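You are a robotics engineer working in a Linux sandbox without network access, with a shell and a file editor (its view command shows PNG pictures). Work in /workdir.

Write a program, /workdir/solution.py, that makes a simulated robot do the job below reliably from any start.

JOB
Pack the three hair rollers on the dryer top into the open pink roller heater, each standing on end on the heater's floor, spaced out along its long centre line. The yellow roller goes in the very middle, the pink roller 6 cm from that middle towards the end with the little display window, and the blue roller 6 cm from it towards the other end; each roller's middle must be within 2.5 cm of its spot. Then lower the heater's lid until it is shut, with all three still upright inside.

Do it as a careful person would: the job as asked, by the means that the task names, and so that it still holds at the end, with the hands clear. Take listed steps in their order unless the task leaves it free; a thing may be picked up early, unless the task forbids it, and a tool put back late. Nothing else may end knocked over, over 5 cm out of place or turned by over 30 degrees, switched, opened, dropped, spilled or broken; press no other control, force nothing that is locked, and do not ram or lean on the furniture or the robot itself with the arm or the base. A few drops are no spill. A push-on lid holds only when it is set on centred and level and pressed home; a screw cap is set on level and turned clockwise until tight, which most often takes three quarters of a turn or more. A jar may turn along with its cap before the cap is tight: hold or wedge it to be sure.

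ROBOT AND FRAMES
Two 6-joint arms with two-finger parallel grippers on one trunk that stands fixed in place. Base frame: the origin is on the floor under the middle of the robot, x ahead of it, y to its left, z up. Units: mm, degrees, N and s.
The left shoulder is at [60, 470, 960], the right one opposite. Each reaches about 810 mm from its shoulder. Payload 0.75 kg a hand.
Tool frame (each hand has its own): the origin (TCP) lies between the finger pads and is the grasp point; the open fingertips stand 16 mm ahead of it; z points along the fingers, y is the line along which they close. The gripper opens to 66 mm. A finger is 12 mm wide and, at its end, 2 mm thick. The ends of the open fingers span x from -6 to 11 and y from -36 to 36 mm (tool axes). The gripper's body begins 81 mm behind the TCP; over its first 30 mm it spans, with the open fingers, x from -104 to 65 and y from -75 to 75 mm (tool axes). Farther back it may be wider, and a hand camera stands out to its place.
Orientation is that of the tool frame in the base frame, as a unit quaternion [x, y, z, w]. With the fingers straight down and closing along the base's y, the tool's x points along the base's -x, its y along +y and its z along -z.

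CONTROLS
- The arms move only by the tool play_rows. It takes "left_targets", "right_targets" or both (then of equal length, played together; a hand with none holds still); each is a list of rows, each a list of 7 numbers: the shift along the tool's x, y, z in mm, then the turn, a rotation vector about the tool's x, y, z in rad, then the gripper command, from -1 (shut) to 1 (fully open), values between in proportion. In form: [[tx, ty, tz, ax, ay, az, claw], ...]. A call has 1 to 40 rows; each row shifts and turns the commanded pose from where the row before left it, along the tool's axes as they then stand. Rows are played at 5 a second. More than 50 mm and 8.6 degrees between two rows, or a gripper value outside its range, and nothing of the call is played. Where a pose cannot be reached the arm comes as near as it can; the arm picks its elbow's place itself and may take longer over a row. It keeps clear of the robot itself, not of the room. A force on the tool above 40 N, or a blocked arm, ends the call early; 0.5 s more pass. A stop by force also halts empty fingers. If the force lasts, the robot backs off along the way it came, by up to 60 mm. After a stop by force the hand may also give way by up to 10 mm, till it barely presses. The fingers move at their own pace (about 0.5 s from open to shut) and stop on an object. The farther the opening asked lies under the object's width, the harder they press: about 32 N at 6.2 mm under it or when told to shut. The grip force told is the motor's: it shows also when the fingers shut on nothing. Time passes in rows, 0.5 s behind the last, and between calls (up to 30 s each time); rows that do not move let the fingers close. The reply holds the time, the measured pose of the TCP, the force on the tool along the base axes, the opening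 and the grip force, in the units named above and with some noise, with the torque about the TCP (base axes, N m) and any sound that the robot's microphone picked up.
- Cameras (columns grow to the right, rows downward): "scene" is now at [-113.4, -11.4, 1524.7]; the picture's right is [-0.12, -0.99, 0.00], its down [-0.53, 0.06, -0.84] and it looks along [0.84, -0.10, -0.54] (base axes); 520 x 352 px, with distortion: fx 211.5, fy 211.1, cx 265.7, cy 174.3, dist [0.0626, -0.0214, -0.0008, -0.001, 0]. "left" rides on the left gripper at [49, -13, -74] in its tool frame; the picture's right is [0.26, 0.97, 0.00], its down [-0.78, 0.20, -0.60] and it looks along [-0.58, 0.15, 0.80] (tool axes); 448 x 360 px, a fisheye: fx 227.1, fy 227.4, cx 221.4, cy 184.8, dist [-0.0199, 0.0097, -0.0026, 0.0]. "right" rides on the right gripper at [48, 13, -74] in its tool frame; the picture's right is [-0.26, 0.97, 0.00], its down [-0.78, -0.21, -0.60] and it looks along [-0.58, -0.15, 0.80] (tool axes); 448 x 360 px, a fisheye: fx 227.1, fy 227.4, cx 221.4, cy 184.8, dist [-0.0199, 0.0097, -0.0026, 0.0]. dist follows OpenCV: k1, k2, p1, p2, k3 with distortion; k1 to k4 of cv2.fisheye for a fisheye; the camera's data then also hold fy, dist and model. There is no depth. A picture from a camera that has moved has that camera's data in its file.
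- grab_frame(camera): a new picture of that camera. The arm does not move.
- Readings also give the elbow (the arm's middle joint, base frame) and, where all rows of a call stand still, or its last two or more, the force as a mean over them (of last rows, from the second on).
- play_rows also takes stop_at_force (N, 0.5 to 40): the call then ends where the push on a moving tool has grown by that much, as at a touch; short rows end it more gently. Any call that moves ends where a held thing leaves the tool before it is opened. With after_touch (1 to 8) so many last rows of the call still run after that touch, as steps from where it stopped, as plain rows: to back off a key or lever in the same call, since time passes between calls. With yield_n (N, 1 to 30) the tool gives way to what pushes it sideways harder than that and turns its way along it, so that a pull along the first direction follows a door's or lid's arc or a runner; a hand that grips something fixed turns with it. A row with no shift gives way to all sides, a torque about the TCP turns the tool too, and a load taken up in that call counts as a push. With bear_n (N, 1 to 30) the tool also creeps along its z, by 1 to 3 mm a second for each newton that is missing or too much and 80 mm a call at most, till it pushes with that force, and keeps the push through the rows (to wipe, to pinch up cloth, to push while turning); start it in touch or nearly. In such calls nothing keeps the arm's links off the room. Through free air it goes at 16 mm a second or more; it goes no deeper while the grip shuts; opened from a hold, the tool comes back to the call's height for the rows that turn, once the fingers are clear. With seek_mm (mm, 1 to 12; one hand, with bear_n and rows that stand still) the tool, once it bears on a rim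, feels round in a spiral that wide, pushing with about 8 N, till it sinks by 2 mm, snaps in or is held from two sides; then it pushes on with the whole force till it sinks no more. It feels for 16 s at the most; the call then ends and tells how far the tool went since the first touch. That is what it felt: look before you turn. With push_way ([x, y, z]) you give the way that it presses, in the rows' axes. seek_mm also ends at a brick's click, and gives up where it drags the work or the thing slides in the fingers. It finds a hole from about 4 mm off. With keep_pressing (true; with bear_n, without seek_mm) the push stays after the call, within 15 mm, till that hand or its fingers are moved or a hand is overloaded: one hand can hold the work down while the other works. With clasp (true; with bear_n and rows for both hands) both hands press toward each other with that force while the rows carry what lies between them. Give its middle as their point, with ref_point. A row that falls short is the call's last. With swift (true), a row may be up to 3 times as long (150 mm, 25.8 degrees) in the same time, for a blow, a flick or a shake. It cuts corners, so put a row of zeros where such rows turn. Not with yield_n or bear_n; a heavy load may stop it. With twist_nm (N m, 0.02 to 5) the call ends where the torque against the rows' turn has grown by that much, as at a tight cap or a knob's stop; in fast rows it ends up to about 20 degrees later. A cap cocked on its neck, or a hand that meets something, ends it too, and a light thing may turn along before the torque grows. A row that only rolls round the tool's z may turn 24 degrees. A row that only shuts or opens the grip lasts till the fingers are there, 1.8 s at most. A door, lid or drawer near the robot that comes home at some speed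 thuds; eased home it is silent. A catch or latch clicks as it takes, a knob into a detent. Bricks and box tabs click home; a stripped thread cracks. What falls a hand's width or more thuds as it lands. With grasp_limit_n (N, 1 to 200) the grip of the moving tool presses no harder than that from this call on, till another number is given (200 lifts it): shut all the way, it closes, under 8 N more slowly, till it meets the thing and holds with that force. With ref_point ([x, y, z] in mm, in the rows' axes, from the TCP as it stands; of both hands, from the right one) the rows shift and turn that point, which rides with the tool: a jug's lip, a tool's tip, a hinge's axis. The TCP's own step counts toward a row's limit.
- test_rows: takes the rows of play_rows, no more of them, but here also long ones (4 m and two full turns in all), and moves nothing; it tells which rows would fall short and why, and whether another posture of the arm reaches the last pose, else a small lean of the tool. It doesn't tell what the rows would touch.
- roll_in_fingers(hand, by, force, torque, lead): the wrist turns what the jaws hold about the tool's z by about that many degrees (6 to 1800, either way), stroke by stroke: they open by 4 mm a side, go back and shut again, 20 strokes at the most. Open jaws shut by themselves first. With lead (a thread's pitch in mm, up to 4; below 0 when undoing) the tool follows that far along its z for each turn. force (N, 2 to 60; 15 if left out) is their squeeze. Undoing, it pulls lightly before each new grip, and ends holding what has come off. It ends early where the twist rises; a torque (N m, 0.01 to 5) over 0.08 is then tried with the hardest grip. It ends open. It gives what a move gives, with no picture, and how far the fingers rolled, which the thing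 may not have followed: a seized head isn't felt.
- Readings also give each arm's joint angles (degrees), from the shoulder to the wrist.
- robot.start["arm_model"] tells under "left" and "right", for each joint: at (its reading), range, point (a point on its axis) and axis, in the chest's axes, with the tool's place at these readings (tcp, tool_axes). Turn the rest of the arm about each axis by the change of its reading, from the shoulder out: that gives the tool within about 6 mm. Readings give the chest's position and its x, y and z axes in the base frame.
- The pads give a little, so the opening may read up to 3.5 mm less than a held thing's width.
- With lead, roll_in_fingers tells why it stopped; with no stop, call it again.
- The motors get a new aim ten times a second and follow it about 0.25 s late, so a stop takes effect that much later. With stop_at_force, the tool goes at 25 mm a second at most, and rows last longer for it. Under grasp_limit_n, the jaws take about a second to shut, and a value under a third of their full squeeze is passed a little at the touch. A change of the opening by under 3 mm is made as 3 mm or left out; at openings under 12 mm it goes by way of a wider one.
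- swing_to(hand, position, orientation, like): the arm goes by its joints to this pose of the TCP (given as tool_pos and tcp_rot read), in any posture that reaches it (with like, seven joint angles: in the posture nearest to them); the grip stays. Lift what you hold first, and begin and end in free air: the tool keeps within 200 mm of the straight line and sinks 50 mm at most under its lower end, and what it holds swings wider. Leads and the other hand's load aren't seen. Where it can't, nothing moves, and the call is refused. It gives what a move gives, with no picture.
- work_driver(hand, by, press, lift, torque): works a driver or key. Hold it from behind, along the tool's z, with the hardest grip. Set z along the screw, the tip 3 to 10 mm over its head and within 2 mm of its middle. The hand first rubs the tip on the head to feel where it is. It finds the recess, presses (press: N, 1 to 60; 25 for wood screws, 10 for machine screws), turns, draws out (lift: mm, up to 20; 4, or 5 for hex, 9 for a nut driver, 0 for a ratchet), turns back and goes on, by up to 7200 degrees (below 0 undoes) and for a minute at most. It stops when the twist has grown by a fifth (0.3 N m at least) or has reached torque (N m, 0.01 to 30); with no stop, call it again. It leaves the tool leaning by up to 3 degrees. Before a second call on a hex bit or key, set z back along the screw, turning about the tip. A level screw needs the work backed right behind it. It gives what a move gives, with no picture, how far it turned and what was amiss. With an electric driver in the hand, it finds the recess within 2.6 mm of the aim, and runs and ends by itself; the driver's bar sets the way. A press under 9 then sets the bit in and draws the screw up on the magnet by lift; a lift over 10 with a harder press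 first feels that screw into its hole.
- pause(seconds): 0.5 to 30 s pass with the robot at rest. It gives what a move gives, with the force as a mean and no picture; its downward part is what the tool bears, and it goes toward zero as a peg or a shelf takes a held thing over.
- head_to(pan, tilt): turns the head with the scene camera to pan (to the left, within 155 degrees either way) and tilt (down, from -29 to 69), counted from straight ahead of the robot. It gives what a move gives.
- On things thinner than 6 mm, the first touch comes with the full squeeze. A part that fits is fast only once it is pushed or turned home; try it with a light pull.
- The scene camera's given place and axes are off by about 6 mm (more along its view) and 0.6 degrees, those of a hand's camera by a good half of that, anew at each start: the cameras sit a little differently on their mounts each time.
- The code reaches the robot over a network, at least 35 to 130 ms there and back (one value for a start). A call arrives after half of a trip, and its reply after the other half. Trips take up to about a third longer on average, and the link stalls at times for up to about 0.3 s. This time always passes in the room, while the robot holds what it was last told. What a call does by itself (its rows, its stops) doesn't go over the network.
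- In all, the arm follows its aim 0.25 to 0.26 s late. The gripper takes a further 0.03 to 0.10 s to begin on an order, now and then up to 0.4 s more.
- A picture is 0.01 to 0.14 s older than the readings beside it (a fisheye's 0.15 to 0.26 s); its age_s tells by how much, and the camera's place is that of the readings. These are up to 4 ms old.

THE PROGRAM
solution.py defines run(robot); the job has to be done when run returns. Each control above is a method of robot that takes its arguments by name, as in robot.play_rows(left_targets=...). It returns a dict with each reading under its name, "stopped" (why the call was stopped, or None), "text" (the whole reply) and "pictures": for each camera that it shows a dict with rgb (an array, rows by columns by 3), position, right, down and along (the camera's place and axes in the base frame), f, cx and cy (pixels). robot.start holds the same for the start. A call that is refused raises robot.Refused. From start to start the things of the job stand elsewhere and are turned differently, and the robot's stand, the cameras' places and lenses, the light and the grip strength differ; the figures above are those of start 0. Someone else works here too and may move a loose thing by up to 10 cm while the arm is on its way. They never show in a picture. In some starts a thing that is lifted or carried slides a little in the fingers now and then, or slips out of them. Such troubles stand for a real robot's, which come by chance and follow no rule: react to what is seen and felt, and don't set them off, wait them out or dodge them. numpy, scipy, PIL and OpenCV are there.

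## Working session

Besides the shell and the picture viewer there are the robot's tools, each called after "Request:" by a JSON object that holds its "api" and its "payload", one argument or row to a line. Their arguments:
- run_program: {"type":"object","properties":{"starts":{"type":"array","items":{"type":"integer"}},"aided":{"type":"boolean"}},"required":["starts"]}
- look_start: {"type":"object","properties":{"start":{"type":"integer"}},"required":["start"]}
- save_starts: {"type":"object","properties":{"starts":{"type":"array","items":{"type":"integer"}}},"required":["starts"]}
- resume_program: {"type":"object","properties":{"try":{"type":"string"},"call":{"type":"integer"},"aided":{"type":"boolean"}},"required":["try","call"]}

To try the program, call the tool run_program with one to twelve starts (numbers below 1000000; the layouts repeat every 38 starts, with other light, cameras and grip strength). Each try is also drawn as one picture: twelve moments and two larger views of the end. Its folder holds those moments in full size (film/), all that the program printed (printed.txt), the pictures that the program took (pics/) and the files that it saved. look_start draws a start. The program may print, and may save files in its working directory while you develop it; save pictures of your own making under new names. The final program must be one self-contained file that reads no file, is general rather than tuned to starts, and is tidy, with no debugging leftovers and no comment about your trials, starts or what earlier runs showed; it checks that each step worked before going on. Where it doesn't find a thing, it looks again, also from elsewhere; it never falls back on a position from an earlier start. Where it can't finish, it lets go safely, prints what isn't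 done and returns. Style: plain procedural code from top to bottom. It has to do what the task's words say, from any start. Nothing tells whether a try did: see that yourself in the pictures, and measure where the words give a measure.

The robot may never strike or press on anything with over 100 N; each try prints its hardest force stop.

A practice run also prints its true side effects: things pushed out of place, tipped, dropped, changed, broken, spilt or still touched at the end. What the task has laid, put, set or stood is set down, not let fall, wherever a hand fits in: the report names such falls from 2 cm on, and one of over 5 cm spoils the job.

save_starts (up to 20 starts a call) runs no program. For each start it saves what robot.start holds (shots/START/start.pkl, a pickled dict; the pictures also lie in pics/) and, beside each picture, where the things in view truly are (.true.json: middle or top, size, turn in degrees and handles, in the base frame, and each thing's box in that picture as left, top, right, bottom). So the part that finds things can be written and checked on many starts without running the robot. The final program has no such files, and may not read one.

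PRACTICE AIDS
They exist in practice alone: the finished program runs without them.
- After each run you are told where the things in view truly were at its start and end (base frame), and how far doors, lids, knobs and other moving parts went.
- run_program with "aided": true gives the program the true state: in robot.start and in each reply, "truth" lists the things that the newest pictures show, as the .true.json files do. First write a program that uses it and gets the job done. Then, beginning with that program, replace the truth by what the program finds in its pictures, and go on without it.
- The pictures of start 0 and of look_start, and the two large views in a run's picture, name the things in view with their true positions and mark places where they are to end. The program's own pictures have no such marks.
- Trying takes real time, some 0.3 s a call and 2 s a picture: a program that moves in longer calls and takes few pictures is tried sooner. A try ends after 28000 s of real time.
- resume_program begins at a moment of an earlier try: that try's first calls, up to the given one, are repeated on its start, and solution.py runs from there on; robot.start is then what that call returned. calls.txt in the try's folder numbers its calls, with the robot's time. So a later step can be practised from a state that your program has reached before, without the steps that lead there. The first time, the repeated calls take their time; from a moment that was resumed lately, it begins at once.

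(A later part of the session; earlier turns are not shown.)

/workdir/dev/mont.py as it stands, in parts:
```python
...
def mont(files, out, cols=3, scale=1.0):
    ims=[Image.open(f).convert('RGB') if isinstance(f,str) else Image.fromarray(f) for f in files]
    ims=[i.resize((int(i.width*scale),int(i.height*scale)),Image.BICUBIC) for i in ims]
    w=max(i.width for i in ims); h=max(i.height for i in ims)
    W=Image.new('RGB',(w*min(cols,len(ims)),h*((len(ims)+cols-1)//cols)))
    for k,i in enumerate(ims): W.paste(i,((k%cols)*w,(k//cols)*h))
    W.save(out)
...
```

View /workdir/tmp/a.png

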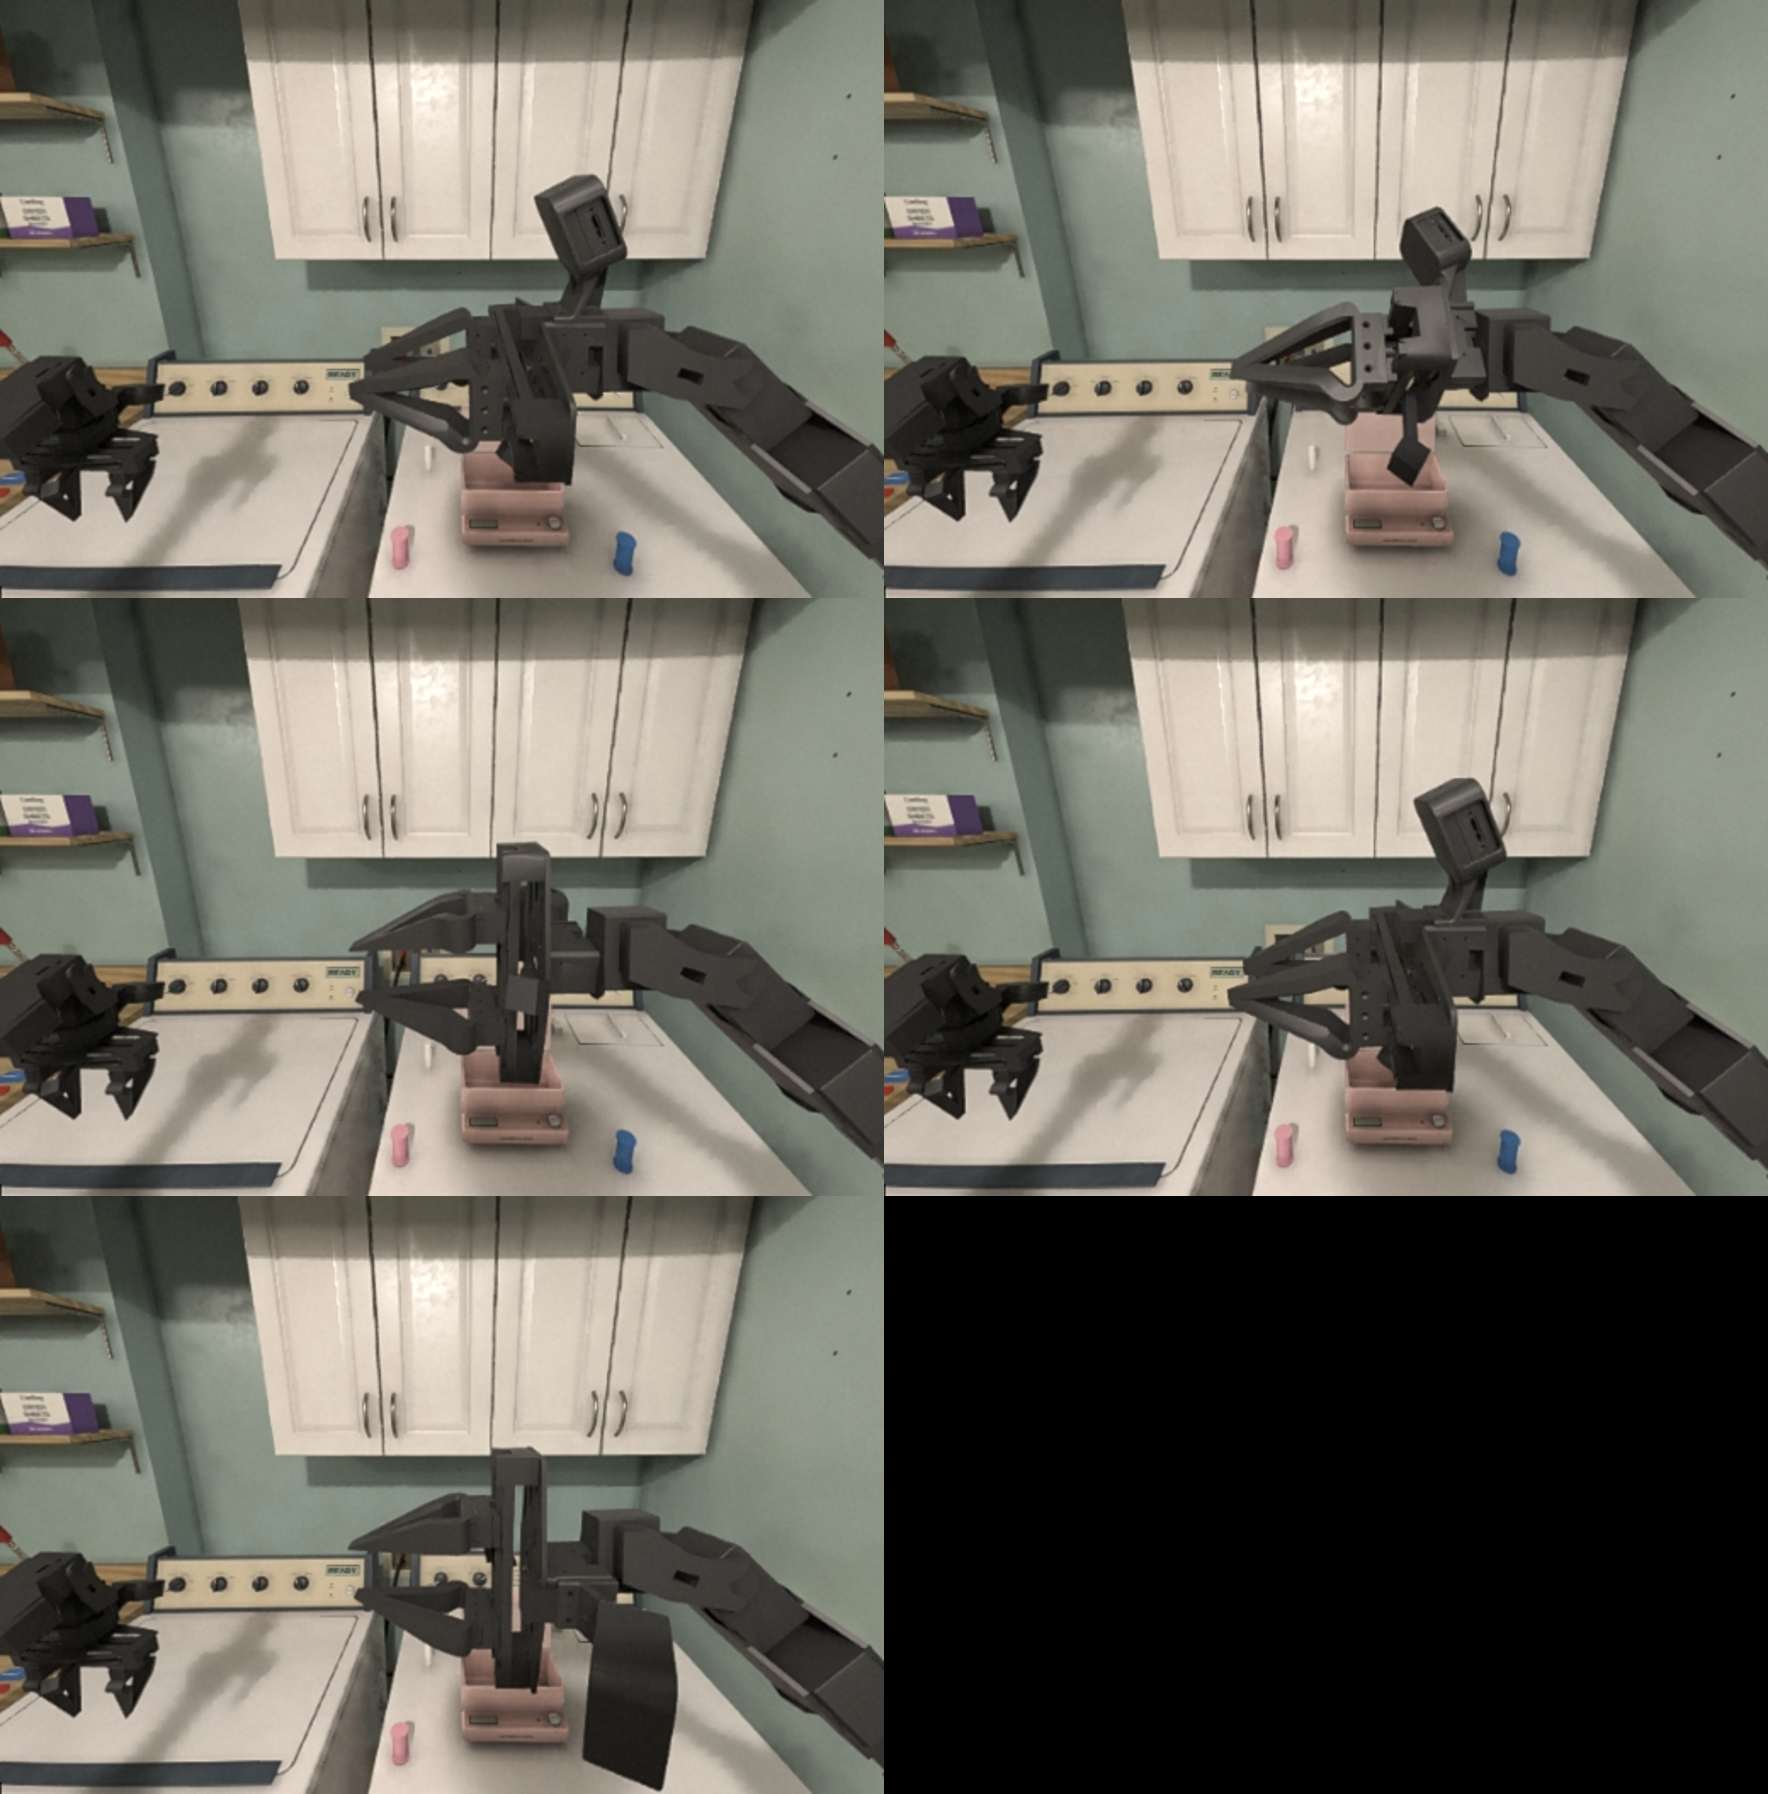

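View /workdir/tmp/b.png

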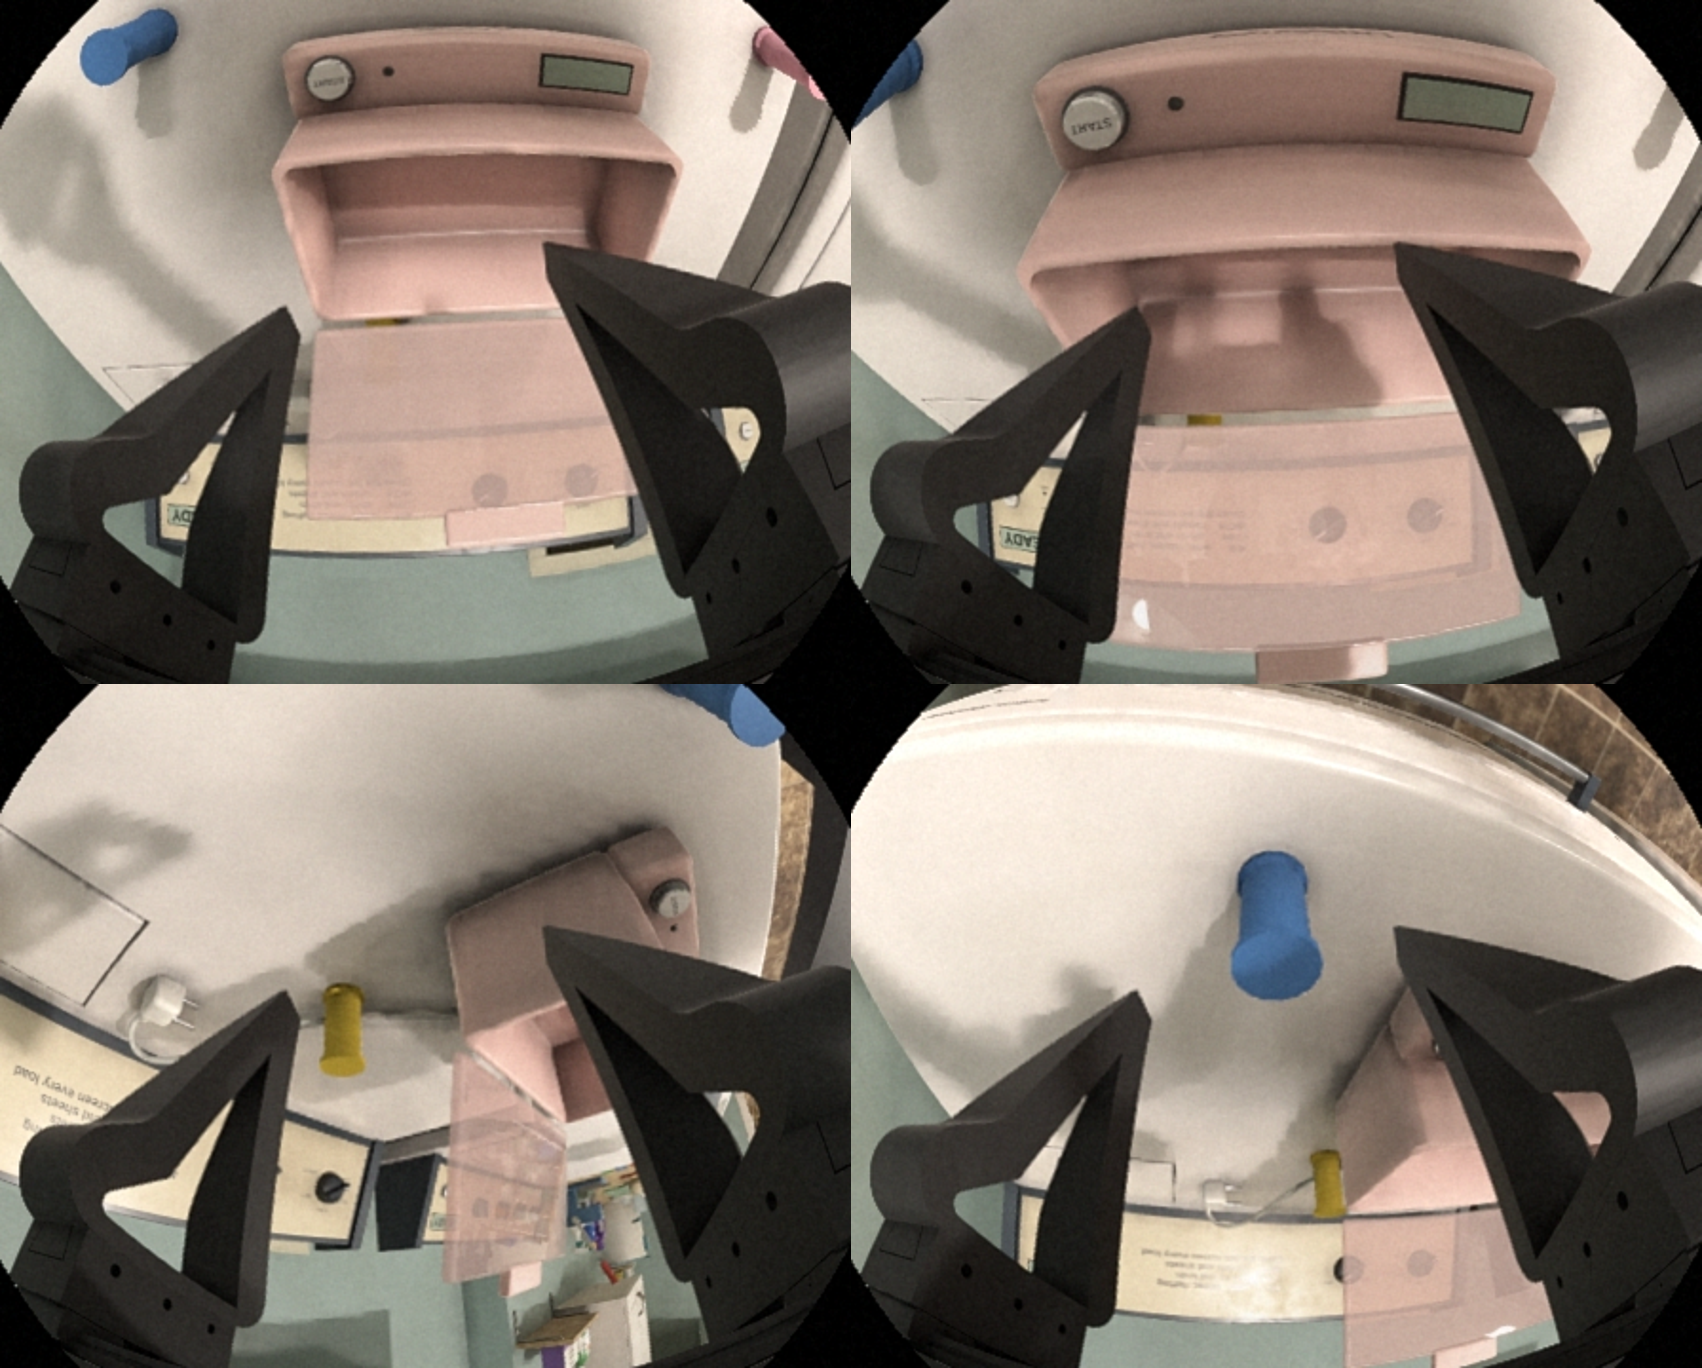

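```bash
cd /workdir; cat > dev/vis.py <<'EOF'
import numpy as np, cv2, pickle
from scipy.spatial.transform import Rotation as Rot
def load(run):
    L=pickle.load(open(f'runs/{run}/log.pkl','rb')); out=[]; last=None
    for t,r in L:
        if 'time' in r: last=r
        for c,p in r['pictures'].items(): out.append((t,c,p,last,r.get('truth')))
    return out
def grid(img, x0,y0,x1,y1, s, gamma=1.0, step=20):
    a=(255*(img[y0:y1,x0:x1]/255.)**gamma).astype(np.uint8)
    a=cv2.resize(a,None,fx=s,fy=s,interpolation=cv2.INTER_CUBIC)
    for x in range((x0+step-1)//step*step,x1,step):
        X=int((x-x0+.5)*s); cv2.line(a,(X,0),(X,8),(255,255,0),1); cv2.putText(a,str(x),(X-10,20),0,.35,(255,255,0),1)
        for y in range((y0+step-1)//step*step,y1,step):
            Y=int((y-y0+.5)*s); cv2.circle(a,(X,Y),1,(0,255,255),-1)
    for y in range((y0+step-1)//step*step,y1,step):
        Y=int((y-y0+.5)*s); cv2.putText(a,str(y),(2,Y+4),0,.35,(255,255,0),1)
    return a
def project(p, P):
    P=np.asarray(P,float); M=np.array([p['right'],p['down'],p['along']])
    c=(P-p['position'])@M.T; k=p['dist']
    if p['model']=='fisheye':
        r=np.hypot(c[...,0],c[...,1]); t=np.arctan2(r,c[...,2]); t2=t*t
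        s=t*(1+t2*(k[0]+t2*(k[1]+t2*(k[2]+t2*k[3]))))/np.maximum(r,1e-9)
        x,y=c[...,0]*s,c[...,1]*s
    else:
        a,b=c[...,0]/c[...,2],c[...,1]/c[...,2]; r2=a*a+b*b; s=1+r2*(k[0]+r2*(k[1]+r2*k[4]))
        x=a*s+2*k[2]*a*b+k[3]*(r2+2*a*a); y=b*s+k[2]*(r2+2*b*b)+2*k[3]*a*b
    return np.stack([p['f']*x+p['cx'],p['fy']*y+p['cy']],-1)
def rays(p, uv):
    uv=np.asarray(uv,float); x=(uv[...,0]-p['cx'])/p['f']; y=(uv[...,1]-p['cy'])/p['fy']; k=p['dist']
    if p['model']=='fisheye':
        d=np.hypot(x,y); t=d.copy()
        for _ in range(6):
            t2=t*t; t=d/(1+t2*(k[0]+t2*(k[1]+t2*(k[2]+t2*k[3]))))
        s=np.sin(t)/np.maximum(d,1e-9); c=np.stack([x*s,y*s,np.cos(t)],-1)
    else:
        a,b=x.copy(),y.copy()
        for _ in range(8):
            r2=a*a+b*b; s=1+r2*(k[0]+r2*(k[1]+r2*k[4]))
            a,b=(x-2*k[2]*a*b-k[3]*(r2+2*a*a))/s,(y-k[2]*(r2+2*b*b)-2*k[3]*a*b)/s
        c=np.stack([a,b,np.ones_like(a)],-1); c/=np.linalg.norm(c,axis=-1,keepdims=True)
    return c@np.array([p['right'],p['down'],p['along']])
def pose_of(r, hand):
    return np.array(r[hand + "_tool_pos"], float), Rot.from_quat(r[hand + "_tcp_rot"]).as_matrix()
def in_tool(p, r, hand):
    t,R=pose_of(r,hand); q=dict(p); q['position']=R.T@(p['position']-t)
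    for k in ('right','down','along'): q[k]=R.T@p[k]
    return q
EOF
python3 - <<'EOF'
import sys; sys.path.insert(0,'dev')
from vis import *; from mont import mont
P=load('005_start0')
C=[x for x in P if x[0].startswith('claw')]
for t,c,p,r,_ in C: print(t,r['right_finger_gap'],in_tool(p,r,'right')['position'])
mont([grid(x[2]['rgb'],0,100,448,360,2,0.5) for x in C],'tmp/a.png',2,1)
EOF
```

```text
claw1 66.0 [ 48.1313564   12.91196411 -74.10737962]
claw0.3 43.0 [ 47.94828155  13.44891441 -73.95896834]
claw-0.3 23.0 [ 47.94828155  13.44891441 -73.95896834]
claw-1 0.0 [ 47.98136406  13.36149829 -74.06510019]
```

View /workdir/tmp/a.png

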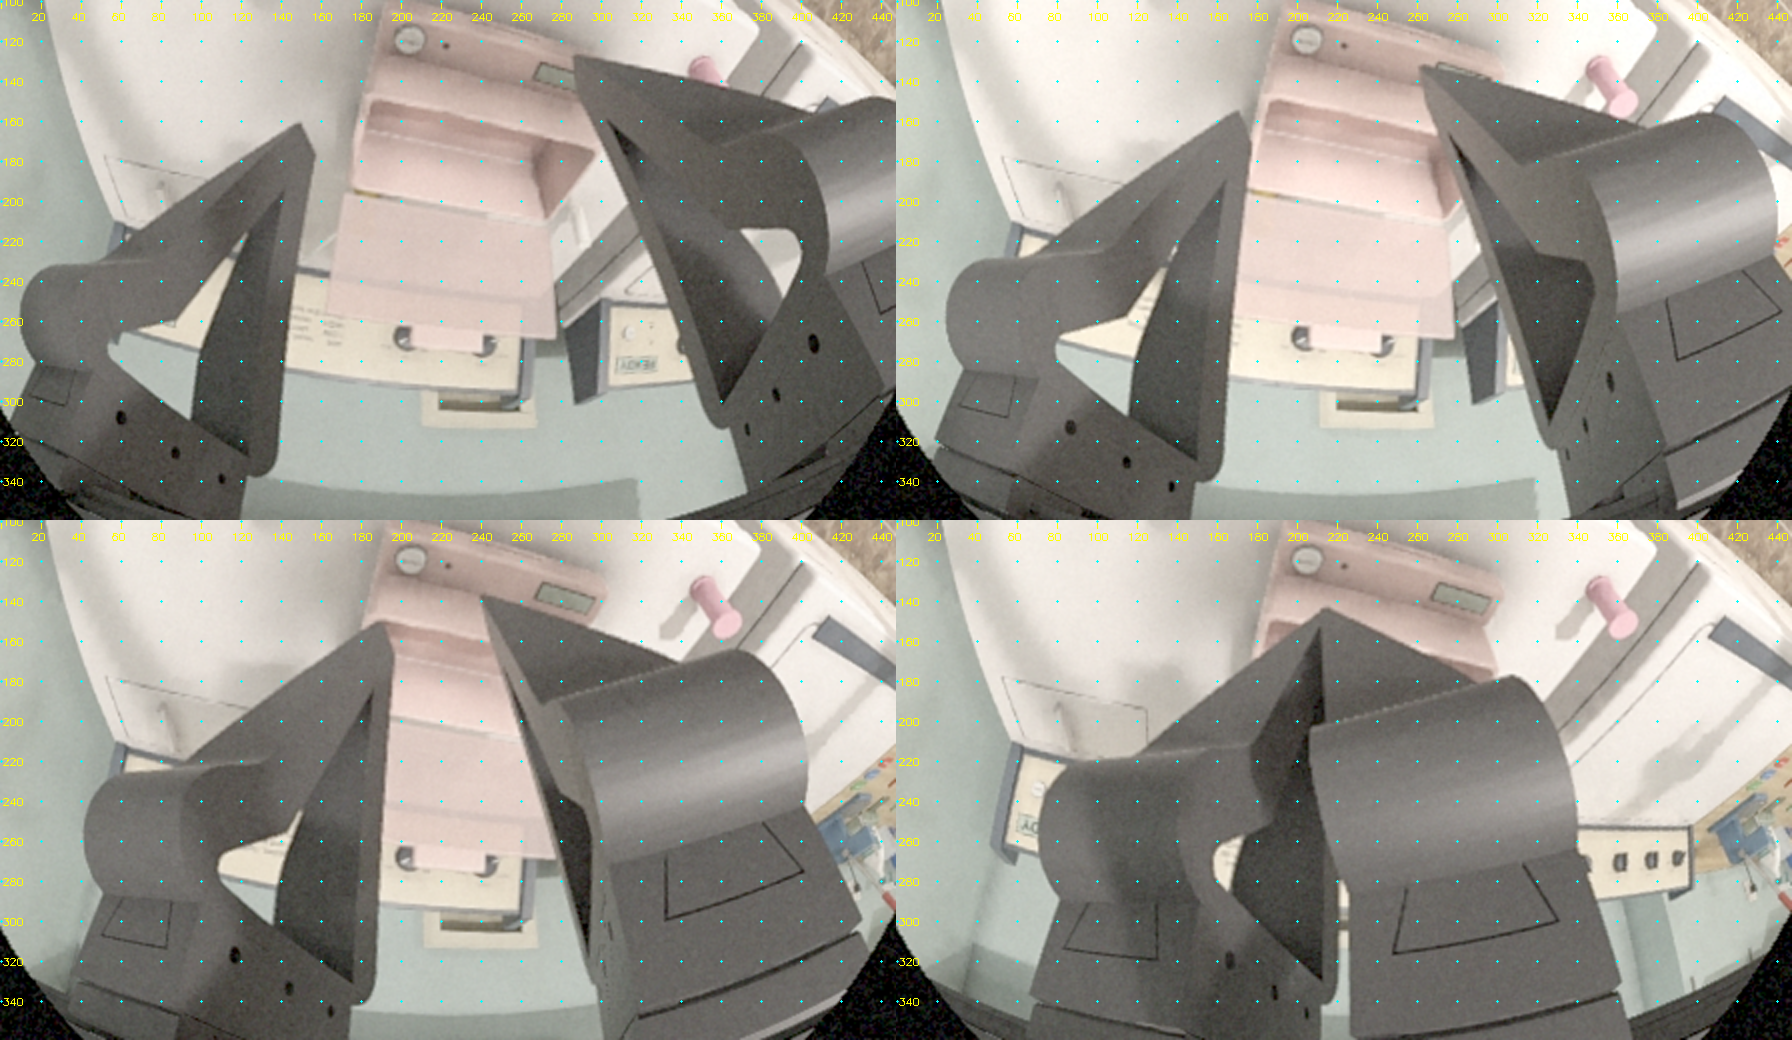

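```bash
cd /workdir; python3 - <<'EOF'
import sys; sys.path.insert(0,'dev')
from vis import *; from mont import mont
from scipy.optimize import least_squares
P=load('005_start0')
C=[x for x in P if x[0].startswith('claw')]
cam=in_tool(C[1][2],C[1][3],'right'); gaps=[66,43,23,0]
F={'-tipLo':(-1,[(150,161),(172,155),(191,150),(214,143)]),
'-tipHi':(-1,[(157,176),(177,171),(196,166)]),
'-baseTop':(-1,[(132,336),(156,339),(181,340),(215,340)]),
'-elbowOut':(-1,[(10,255),(25,253),(41,252),(72,250)]),
'-hole1':(-1,[(60,308),(87,313),(117,317),(166,319)]),
'-hole3':(-1,[(110,339),(137,342),(165,345),(205,346)]),
'+tipLo':(1,[(287,127),(263,132),(241,137),(214,143)]),
'+baseTop':(1,[(360,313),(328,323),(297,331)]),
'+elbowIn':(1,[(345,172),(311,182),(272,192),(207,203)]),
'+elbowOut':(1,[(437,148),(405,156),(369,165),(306,178)]),
'+elbowOutBack':(1,[None,(434,226),(402,243),(339,266)]),
'+elbowInBack':(1,[(414,236),(359,255),(300,272),(225,283)]),
}
for k,(s,uv) in F.items():
    def f(x): return np.concatenate([project(cam,x+[0,s*g/2,0])-u for g,u in zip(gaps,uv) if u])
    r=least_squares(f,np.array([0,0,-20.])); print(k,np.round(r.x,1),np.round(np.abs(r.fun).max(),1))
S=[x for x in P if x[0].startswith('roll')]
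ims=[]
for t,c,p,r,_ in [S[i] for i in (0,1,2,4)]:
    q=in_tool(p,r,'right'); print(t,q['position'],r['right_finger_gap'])
    ims.append(grid(p['rgb'],195,130,355,300,5,0.7,10))
mont(ims,'tmp/a.png',2,1)
EOF
```

```text
-tipLo [ 4.  -1.5 19.7] 0.8
-tipHi [-5.4 -2.  19.8] 0.3
-baseTop [-26.4  -8.8 -54.5] 1.0
-elbowOut [ 23.7 -24.7 -51.8] 1.9
-hole1 [  9.7  -7.7 -59.7] 1.4
-hole3 [-13.   -7.5 -59.8] 1.1
+tipLo [ 5.9 -0.7 16.5] 0.8
+baseTop [-26.5   6.7 -55. ] 0.4
+elbowIn [ 15.7   3.1 -35.1] 8.2
+elbowOut [ 24.1  22.2 -44.1] 3.6
+elbowOutBack [ 16.7  23.9 -57.3] 3.2
+elbowInBack [ 17.1   5.9 -57. ] 1.4
roll0 [-101.63580433  216.14992989  -48.07984076] 33.0
roll45 [ 78.67589722 223.18474325 -47.40362408] 33.0
roll90 [214.1887686  101.09218474 -48.20675876] 33.0
roll-90 [-214.27196316 -103.92956654  -51.0629122 ] 33.0
```

View /workdir/tmp/a.png

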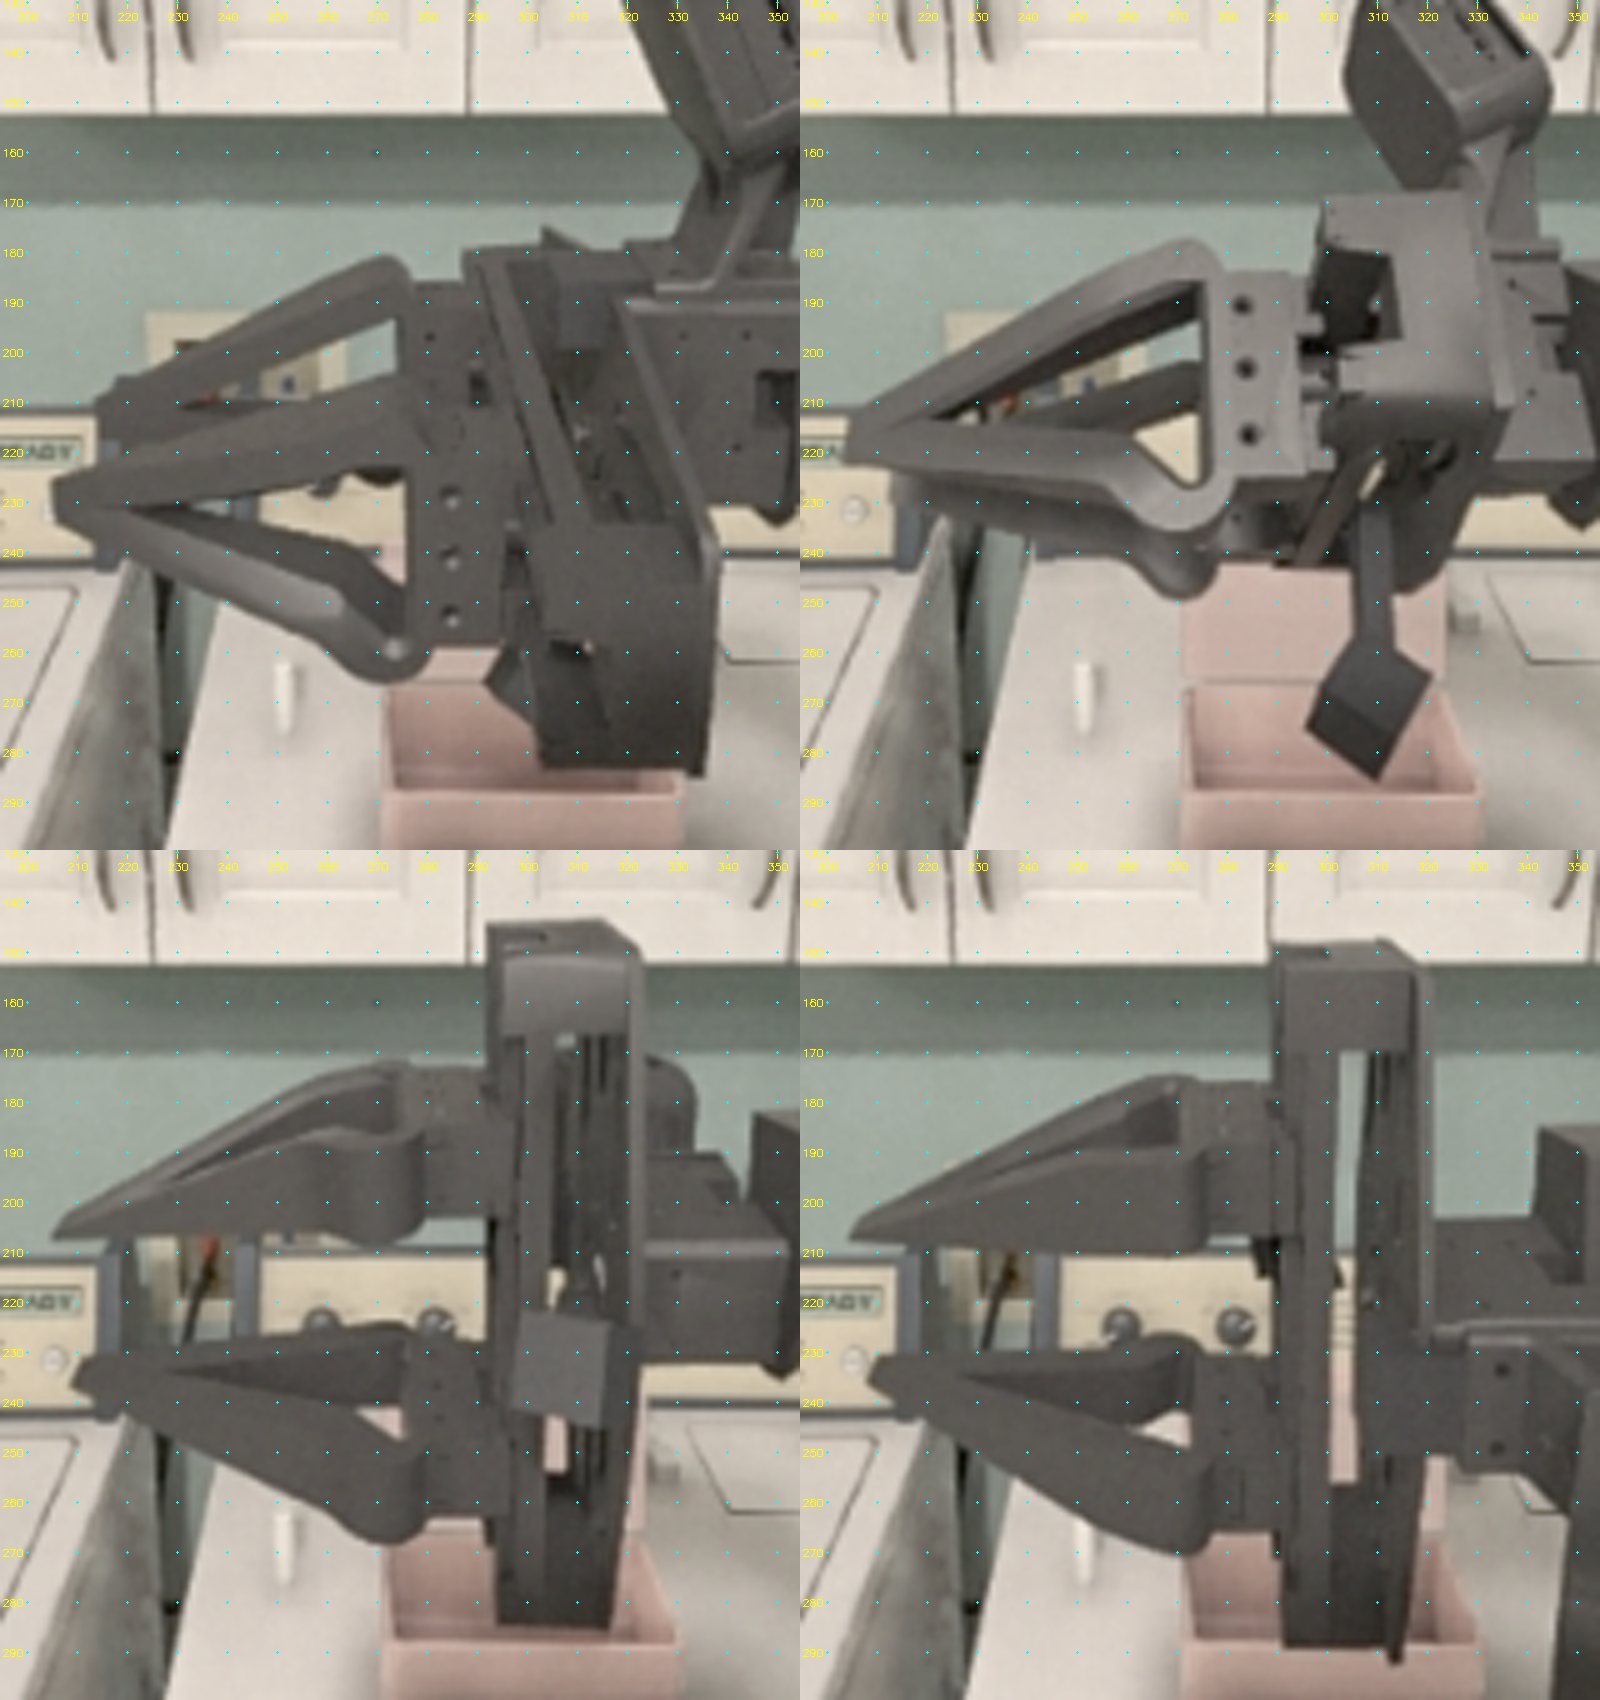

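```bash
cd /workdir; cat > dev/geo.py <<'EOF'
import numpy as np
from scipy.spatial.transform import Rotation as Rot
def aim(az, lean):
    a, l = np.radians(az), np.radians(lean)
    z = np.array([np.sin(l) * np.cos(a), np.sin(l) * np.sin(a), -np.cos(l)])
    y = np.array([-np.sin(a), np.cos(a), 0.0])
    return np.column_stack([np.cross(y, z), y, z])
def ring(x0,x1,y0,y1,z,d=4.):
    xs=np.linspace(x0,x1,int(abs(x1-x0)/d)+2); ys=np.linspace(y0,y1,int(abs(y1-y0)/d)+2)
    return [(x,y,z) for x in xs for y in (y0,y1)]+[(x,y,z) for x in (x0,x1) for y in ys[1:-1]]
def hand_points(gap):
    P=[]
    for z in np.arange(16,-78,-3.):
        x0=np.interp(-z,[-16,50,56],[-5.5,-29,-22]); x1=np.interp(-z,[-16,36,48,56],[6,19,27,20]); y1=np.interp(-z,[-16,42,56],[2,25,28])
        for s in (-1,1): P+=ring(x0,x1,s*gap/2,s*(gap/2+y1),z)
    for z in (-78,-90,-105): P+=ring(-24,24,-75,75,z,8)
    for z in (-66,-78,-90): P+=ring(24,65,-26,26,z,8)
    for z in (-90,-105,-120,-135): P+=ring(-104,-24,-21,21,z,8)
    for z in np.arange(-110,-230,-15): P+=ring(-28,32,-30,30,z,10)
    return np.array(P)
def box_d(P,lo,hi):
    q=np.maximum(np.array(lo)-P,P-np.array(hi)); return np.linalg.norm(np.maximum(q,0),axis=-1)+np.minimum(q.max(-1),0)
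def heater_d(P,lid=100):
    # frame: tub centre on the dryer top
    o=np.maximum(np.abs(P[...,0])-55,np.abs(P[...,1])-100)
    d=np.minimum.reduce([box_d(P,(-55,-100,0),(-51,100,89)),box_d(P,(51,-100,0),(55,100,89)),box_d(P,(-55,-100,0),(55,-96,89)),box_d(P,(-55,96,0),(55,100,89)),box_d(P,(-95,-100,0),(-51,100,43))])
    a=np.radians(lid); u=np.array([-np.cos(a),0,np.sin(a)]); n=np.array([np.sin(a),0,np.cos(a)])
    Q=P-[55,0,94]; L=np.stack([Q@u,Q[...,1],Q@n],-1)
    return np.minimum(d,np.minimum(box_d(L,(0,-100,-4),(110,100,4)),box_d(L,(110,-25,-4),(126,25,4))))
def ik(side,p,R):
    # side +1 left, -1 right; returns (q1,q2,q3,q4,q5,q6) physical, reach
    w=p-200*R[:,2]-np.array([60,470*side,960.]); az=np.arctan2(w[1],w[0]); r=np.hypot(w[0],w[1]); d=np.hypot(r,w[2])
    L1,L2=305.9,300.
    if d>L1+L2: return None,d
    e=np.arccos((d*d-L1*L1-L2*L2)/(2*L1*L2)); t=np.arctan2(r,w[2]); u=t-np.arctan2(L2*np.sin(e),L1+L2*np.cos(e))
    f=u+e
    fx=np.array([np.sin(f)*np.cos(az),np.sin(f)*np.sin(az),np.cos(f)]); fy=np.array([-np.sin(az),np.cos(az),0]); fz=np.cross(fx,fy)
    z=R[:,2]; q5=np.arccos(z@fx); q4=np.arctan2(z@fy,-z@fz)
    py=np.cos(q4)*fy+np.sin(q4)*fz
    q6=np.arctan2(np.cross(py,R[:,1])@z,py@R[:,1])
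    return np.degrees([az,u-np.radians(11.31),e+np.radians(11.31),q4,q5,q6]),d
EOF
python3 - <<'EOF'
import sys; sys.path.insert(0,'dev')
from geo import *
print(ik(-1,np.array([350,-250,1200.]),aim(30,40)), "41.5, -20.6, 92.5, -8.2, 68.5, 11.8")
print(ik(1,np.array([330, 140, 1250.]),aim(-60,80)), "43.1, -23.6, 0.0, 108.2, 47.7, 23.0, -49.1")
HP=hand_points(40)
azs=np.arange(-120,121,10)
for spot in (60,0,-60):
    print('spot',spot); print('     ',' '.join('%3d'%a for a in azs))
    for lean in range(0,61,5):
        row=[]
        for az in azs:
            R=aim(az,lean); c=np.array([0,spot,16+60-7.]); p=c-8*R[:,2]
            row.append(heater_d(HP@R.T+p).min())
        print('%5d'%lean,' '.join('%3d'%v if v>0 else '  .' for v in row))
EOF
```

```text
(array([ 41.0746819 , -20.48772398,  92.78471783,  -7.63088634,
        68.40741401,  11.3500637 ]), np.float64(459.1120183603884)) 41.5, -20.6, 92.5, -8.2, 68.5, 11.8
(array([-42.9073118 , -23.5249797 , 108.60007002, -48.75279366,
        22.64228429,  49.52172013]), np.float64(400.35599624457)) 43.1, -23.6, 0.0, 108.2, 47.7, 23.0, -49.1
spot 60
      -120 -110 -100 -90 -80 -70 -60 -50 -40 -30 -20 -10   0  10  20  30  40  50  60  70  80  90 100 110 120
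    0   .   .   .   .   .   .   .   .   .   .   .   .   .   .   .   .   .   .   .   .   .   .   .   .   .
    5   .   .   .   .   .   .   .   .   .   .   .   .   .   .   .   .   .   .   .   .   .   .   .   .   .
   10   .   .   .   .   .   .   .   .   .   .   .   .   .   .   .   .   .   .   .   .   .   .   .   .   .
   15   .   .   .   .   .   .   .   .   .   .   .   .   .   .   .   .   .   4   .   .   .   .   .   .   .
   20   .   .   .   .   .   .   .   .   .   .   .   .   0   2   1   2   6   7   0   .   .   .   .   .   .
   25   .   .   .   .   .   .   .   .   .   .   .   .   .   3   4   5   5   4   4   .   .   .   .   .   .
   30   .   .   .   .   .   .   .   .   .   .   .   .   .   3   5   4   2   1   2   .   .   .   .   .   .
   35   .   .   .   .   .   .   .   .   .   .   .   .   .   2   2   0   0   0   0   1   .   .   .   .   .
   40   .   .   .   .   .   .   .   .   .   .   .   .   .   1   .   .   .   .   .   .   .   .   .   .   .
   45   .   .   .   .   .   .   .   .   .   .   .   .   .   .   .   .   .   .   .   .   .   .   .   .   .
   50   .   .   .   .   .   .   .   .   .   .   .   .   .   .   .   .   .   .   .   .   .   .   .   .   .
   55   .   .   .   .   .   .   .   .   .   .   .   .   .   .   .   .   .   .   .   .   .   .   .   .   .
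   60   .   .   .   .   .   .   .   .   .   .   .   .   .   .   .   .   .   .   .   .   .   .   .   .   .
spot 0
      -120 -110 -100 -90 -80 -70 -60 -50 -40 -30 -20 -10   0  10  20  30  40  50  60  70  80  90 100 110 120
    0   .   .   .   .   .   .   .   .   .   .   .   .   .   .   .   .   .   .   .   .   .   .   .   .   .
    5   .   .   .   .   .   .   .   .   .   .   .   .   .   .   .   .   .   .   .   .   .   .   .   .   .
   10   .   .   .   .   .   .   .   .   .   .   .   .   .   .   .   .   .   .   .   .   .   .   .   .   .
   15   .   .   .   .   .   .   .   3   .   .   .   .   .   .   .   .   .   3   .   .   .   .   .   .   .
   20   .   .   .   .   .   .   0   7   6   2   1   2   4   2   1   2   6   7   0   .   .   .   .   .   .
   25   .   .   .   .   .   .   4   4   5   7  10  14  16  14  10   7   5   4   4   .   .   .   .   .   .
   30   .   .   .   .   .   .   2   1   2   4   6  10  13  10   6   4   2   1   2   .   .   .   .   .   .
   35   .   .   .   .   .   1   0   0   0   0   2   6   8   6   2   0   0   0   0   1   .   .   .   .   .
   40   .   .   .   .   .   .   .   .   .   .   .   2   3   2   .   .   .   .   .   .   .   .   .   .   .
   45   .   .   .   .   .   .   .   .   .   .   .   .   .   .   .   .   .   .   .   .   .   .   .   .   .
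   50   .   .   .   .   .   .   .   .   .   .   .   .   .   .   .   .   .   .   .   .   .   .   .   .   .
   55   .   .   .   .   .   .   .   .   .   .   .   .   .   .   .   .   .   .   .   .   .   .   .   .   .
   60   .   .   .   .   .   .   .   .   .   .   .   .   .   .   .   .   .   .   .   .   .   .   .   .   .
spot -60
      -120 -110 -100 -90 -80 -70 -60 -50 -40 -30 -20 -10   0  10  20  30  40  50  60  70  80  90 100 110 120
    0   .   .   .   .   .   .   .   .   .   .   .   .   .   .   .   .   .   .   .   .   .   .   .   .   .
    5   .   .   .   .   .   .   .   .   .   .   .   .   .   .   .   .   .   .   .   .   .   .   .   .   .
   10   .   .   .   .   .   .   .   .   .   .   .   .   .   .   .   .   .   .   .   .   .   .   .   .   .
   15   .   .   .   .   .   .   .   4   .   .   .   .   .   .   .   .   .   .   .   .   .   .   .   .   .
   20   .   .   .   .   .   .   0   7   6   2   1   2   0   .   .   .   .   .   .   .   .   .   .   .   .
   25   .   .   .   .   .   .   4   4   5   5   4   3   .   .   .   .   .   .   .   .   .   .   .   .   .
   30   .   .   .   .   .   .   2   1   2   4   5   3   .   .   .   .   .   .   .   .   .   .   .   .   .
   35   .   .   .   .   .   1   0   0   0   0   2   2   .   .   .   .   .   .   .   .   .   .   .   .   .
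   40   .   .   .   .   .   .   .   .   .   .   .   1   .   .   .   .   .   .   .   .   .   .   .   .   .
   45   .   .   .   .   .   .   .   .   .   .   .   .   .   .   .   .   .   .   .   .   .   .   .   .   .
   50   .   .   .   .   .   .   .   .   .   .   .   .   .   .   .   .   .   .   .   .   .   .   .   .   .
   55   .   .   .   .   .   .   .   .   .   .   .   .   .   .   .   .   .   .   .   .   .   .   .   .   .
   60   .   .   .   .   .   .   .   .   .   .   .   .   .   .   .   .   .   .   .   .   .   .   .   .   .
```

```bash
cd /workdir; python3 - <<'EOF'
import sys; sys.path.insert(0,'dev')
from vis import *; from mont import mont
P=load('004_start0')+load('005_start0')
H=np.array([540,-110,915.])
def rect(x0,x1,y0,y1,z): return [(x0,y0,z),(x1,y0,z),(x1,y1,z),(x0,y1,z),(x0,y0,z)]
a=np.radians(100); u=np.array([-np.cos(a),0,np.sin(a)]); pv=np.array([55,0,94.])
L=[rect(-55,55,-100,100,89),rect(-95,-55,-100,100,38),rect(-95,55,-100,100,0),[pv+u*s+[0,y,0] for s,y in((0,-100),(110,-100),(110,100),(0,100),(0,-100))],[(-76+11*np.cos(t),-75+11*np.sin(t),43) for t in np.linspace(0,6.3,12)]]
ims=[]
for t,c,p,r,_ in [x for x in P if x[0] in('h1','h2','h3','claw1')]:
    s=2; im=grid(p['rgb'],0,0,448,360,s)
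    for l in L:
        l=np.array(l,float); pts=np.concatenate([np.linspace(l[i],l[i+1],12) for i in range(len(l)-1)])
        cv2.polylines(im,[((project(p,pts+H)+.5)*s).astype(np.int32)],False,(0,0,255),1,cv2.LINE_AA)
    ims.append(im)
mont(ims,'tmp/a.png',2,1)
EOF
```

```text
(no output)
```

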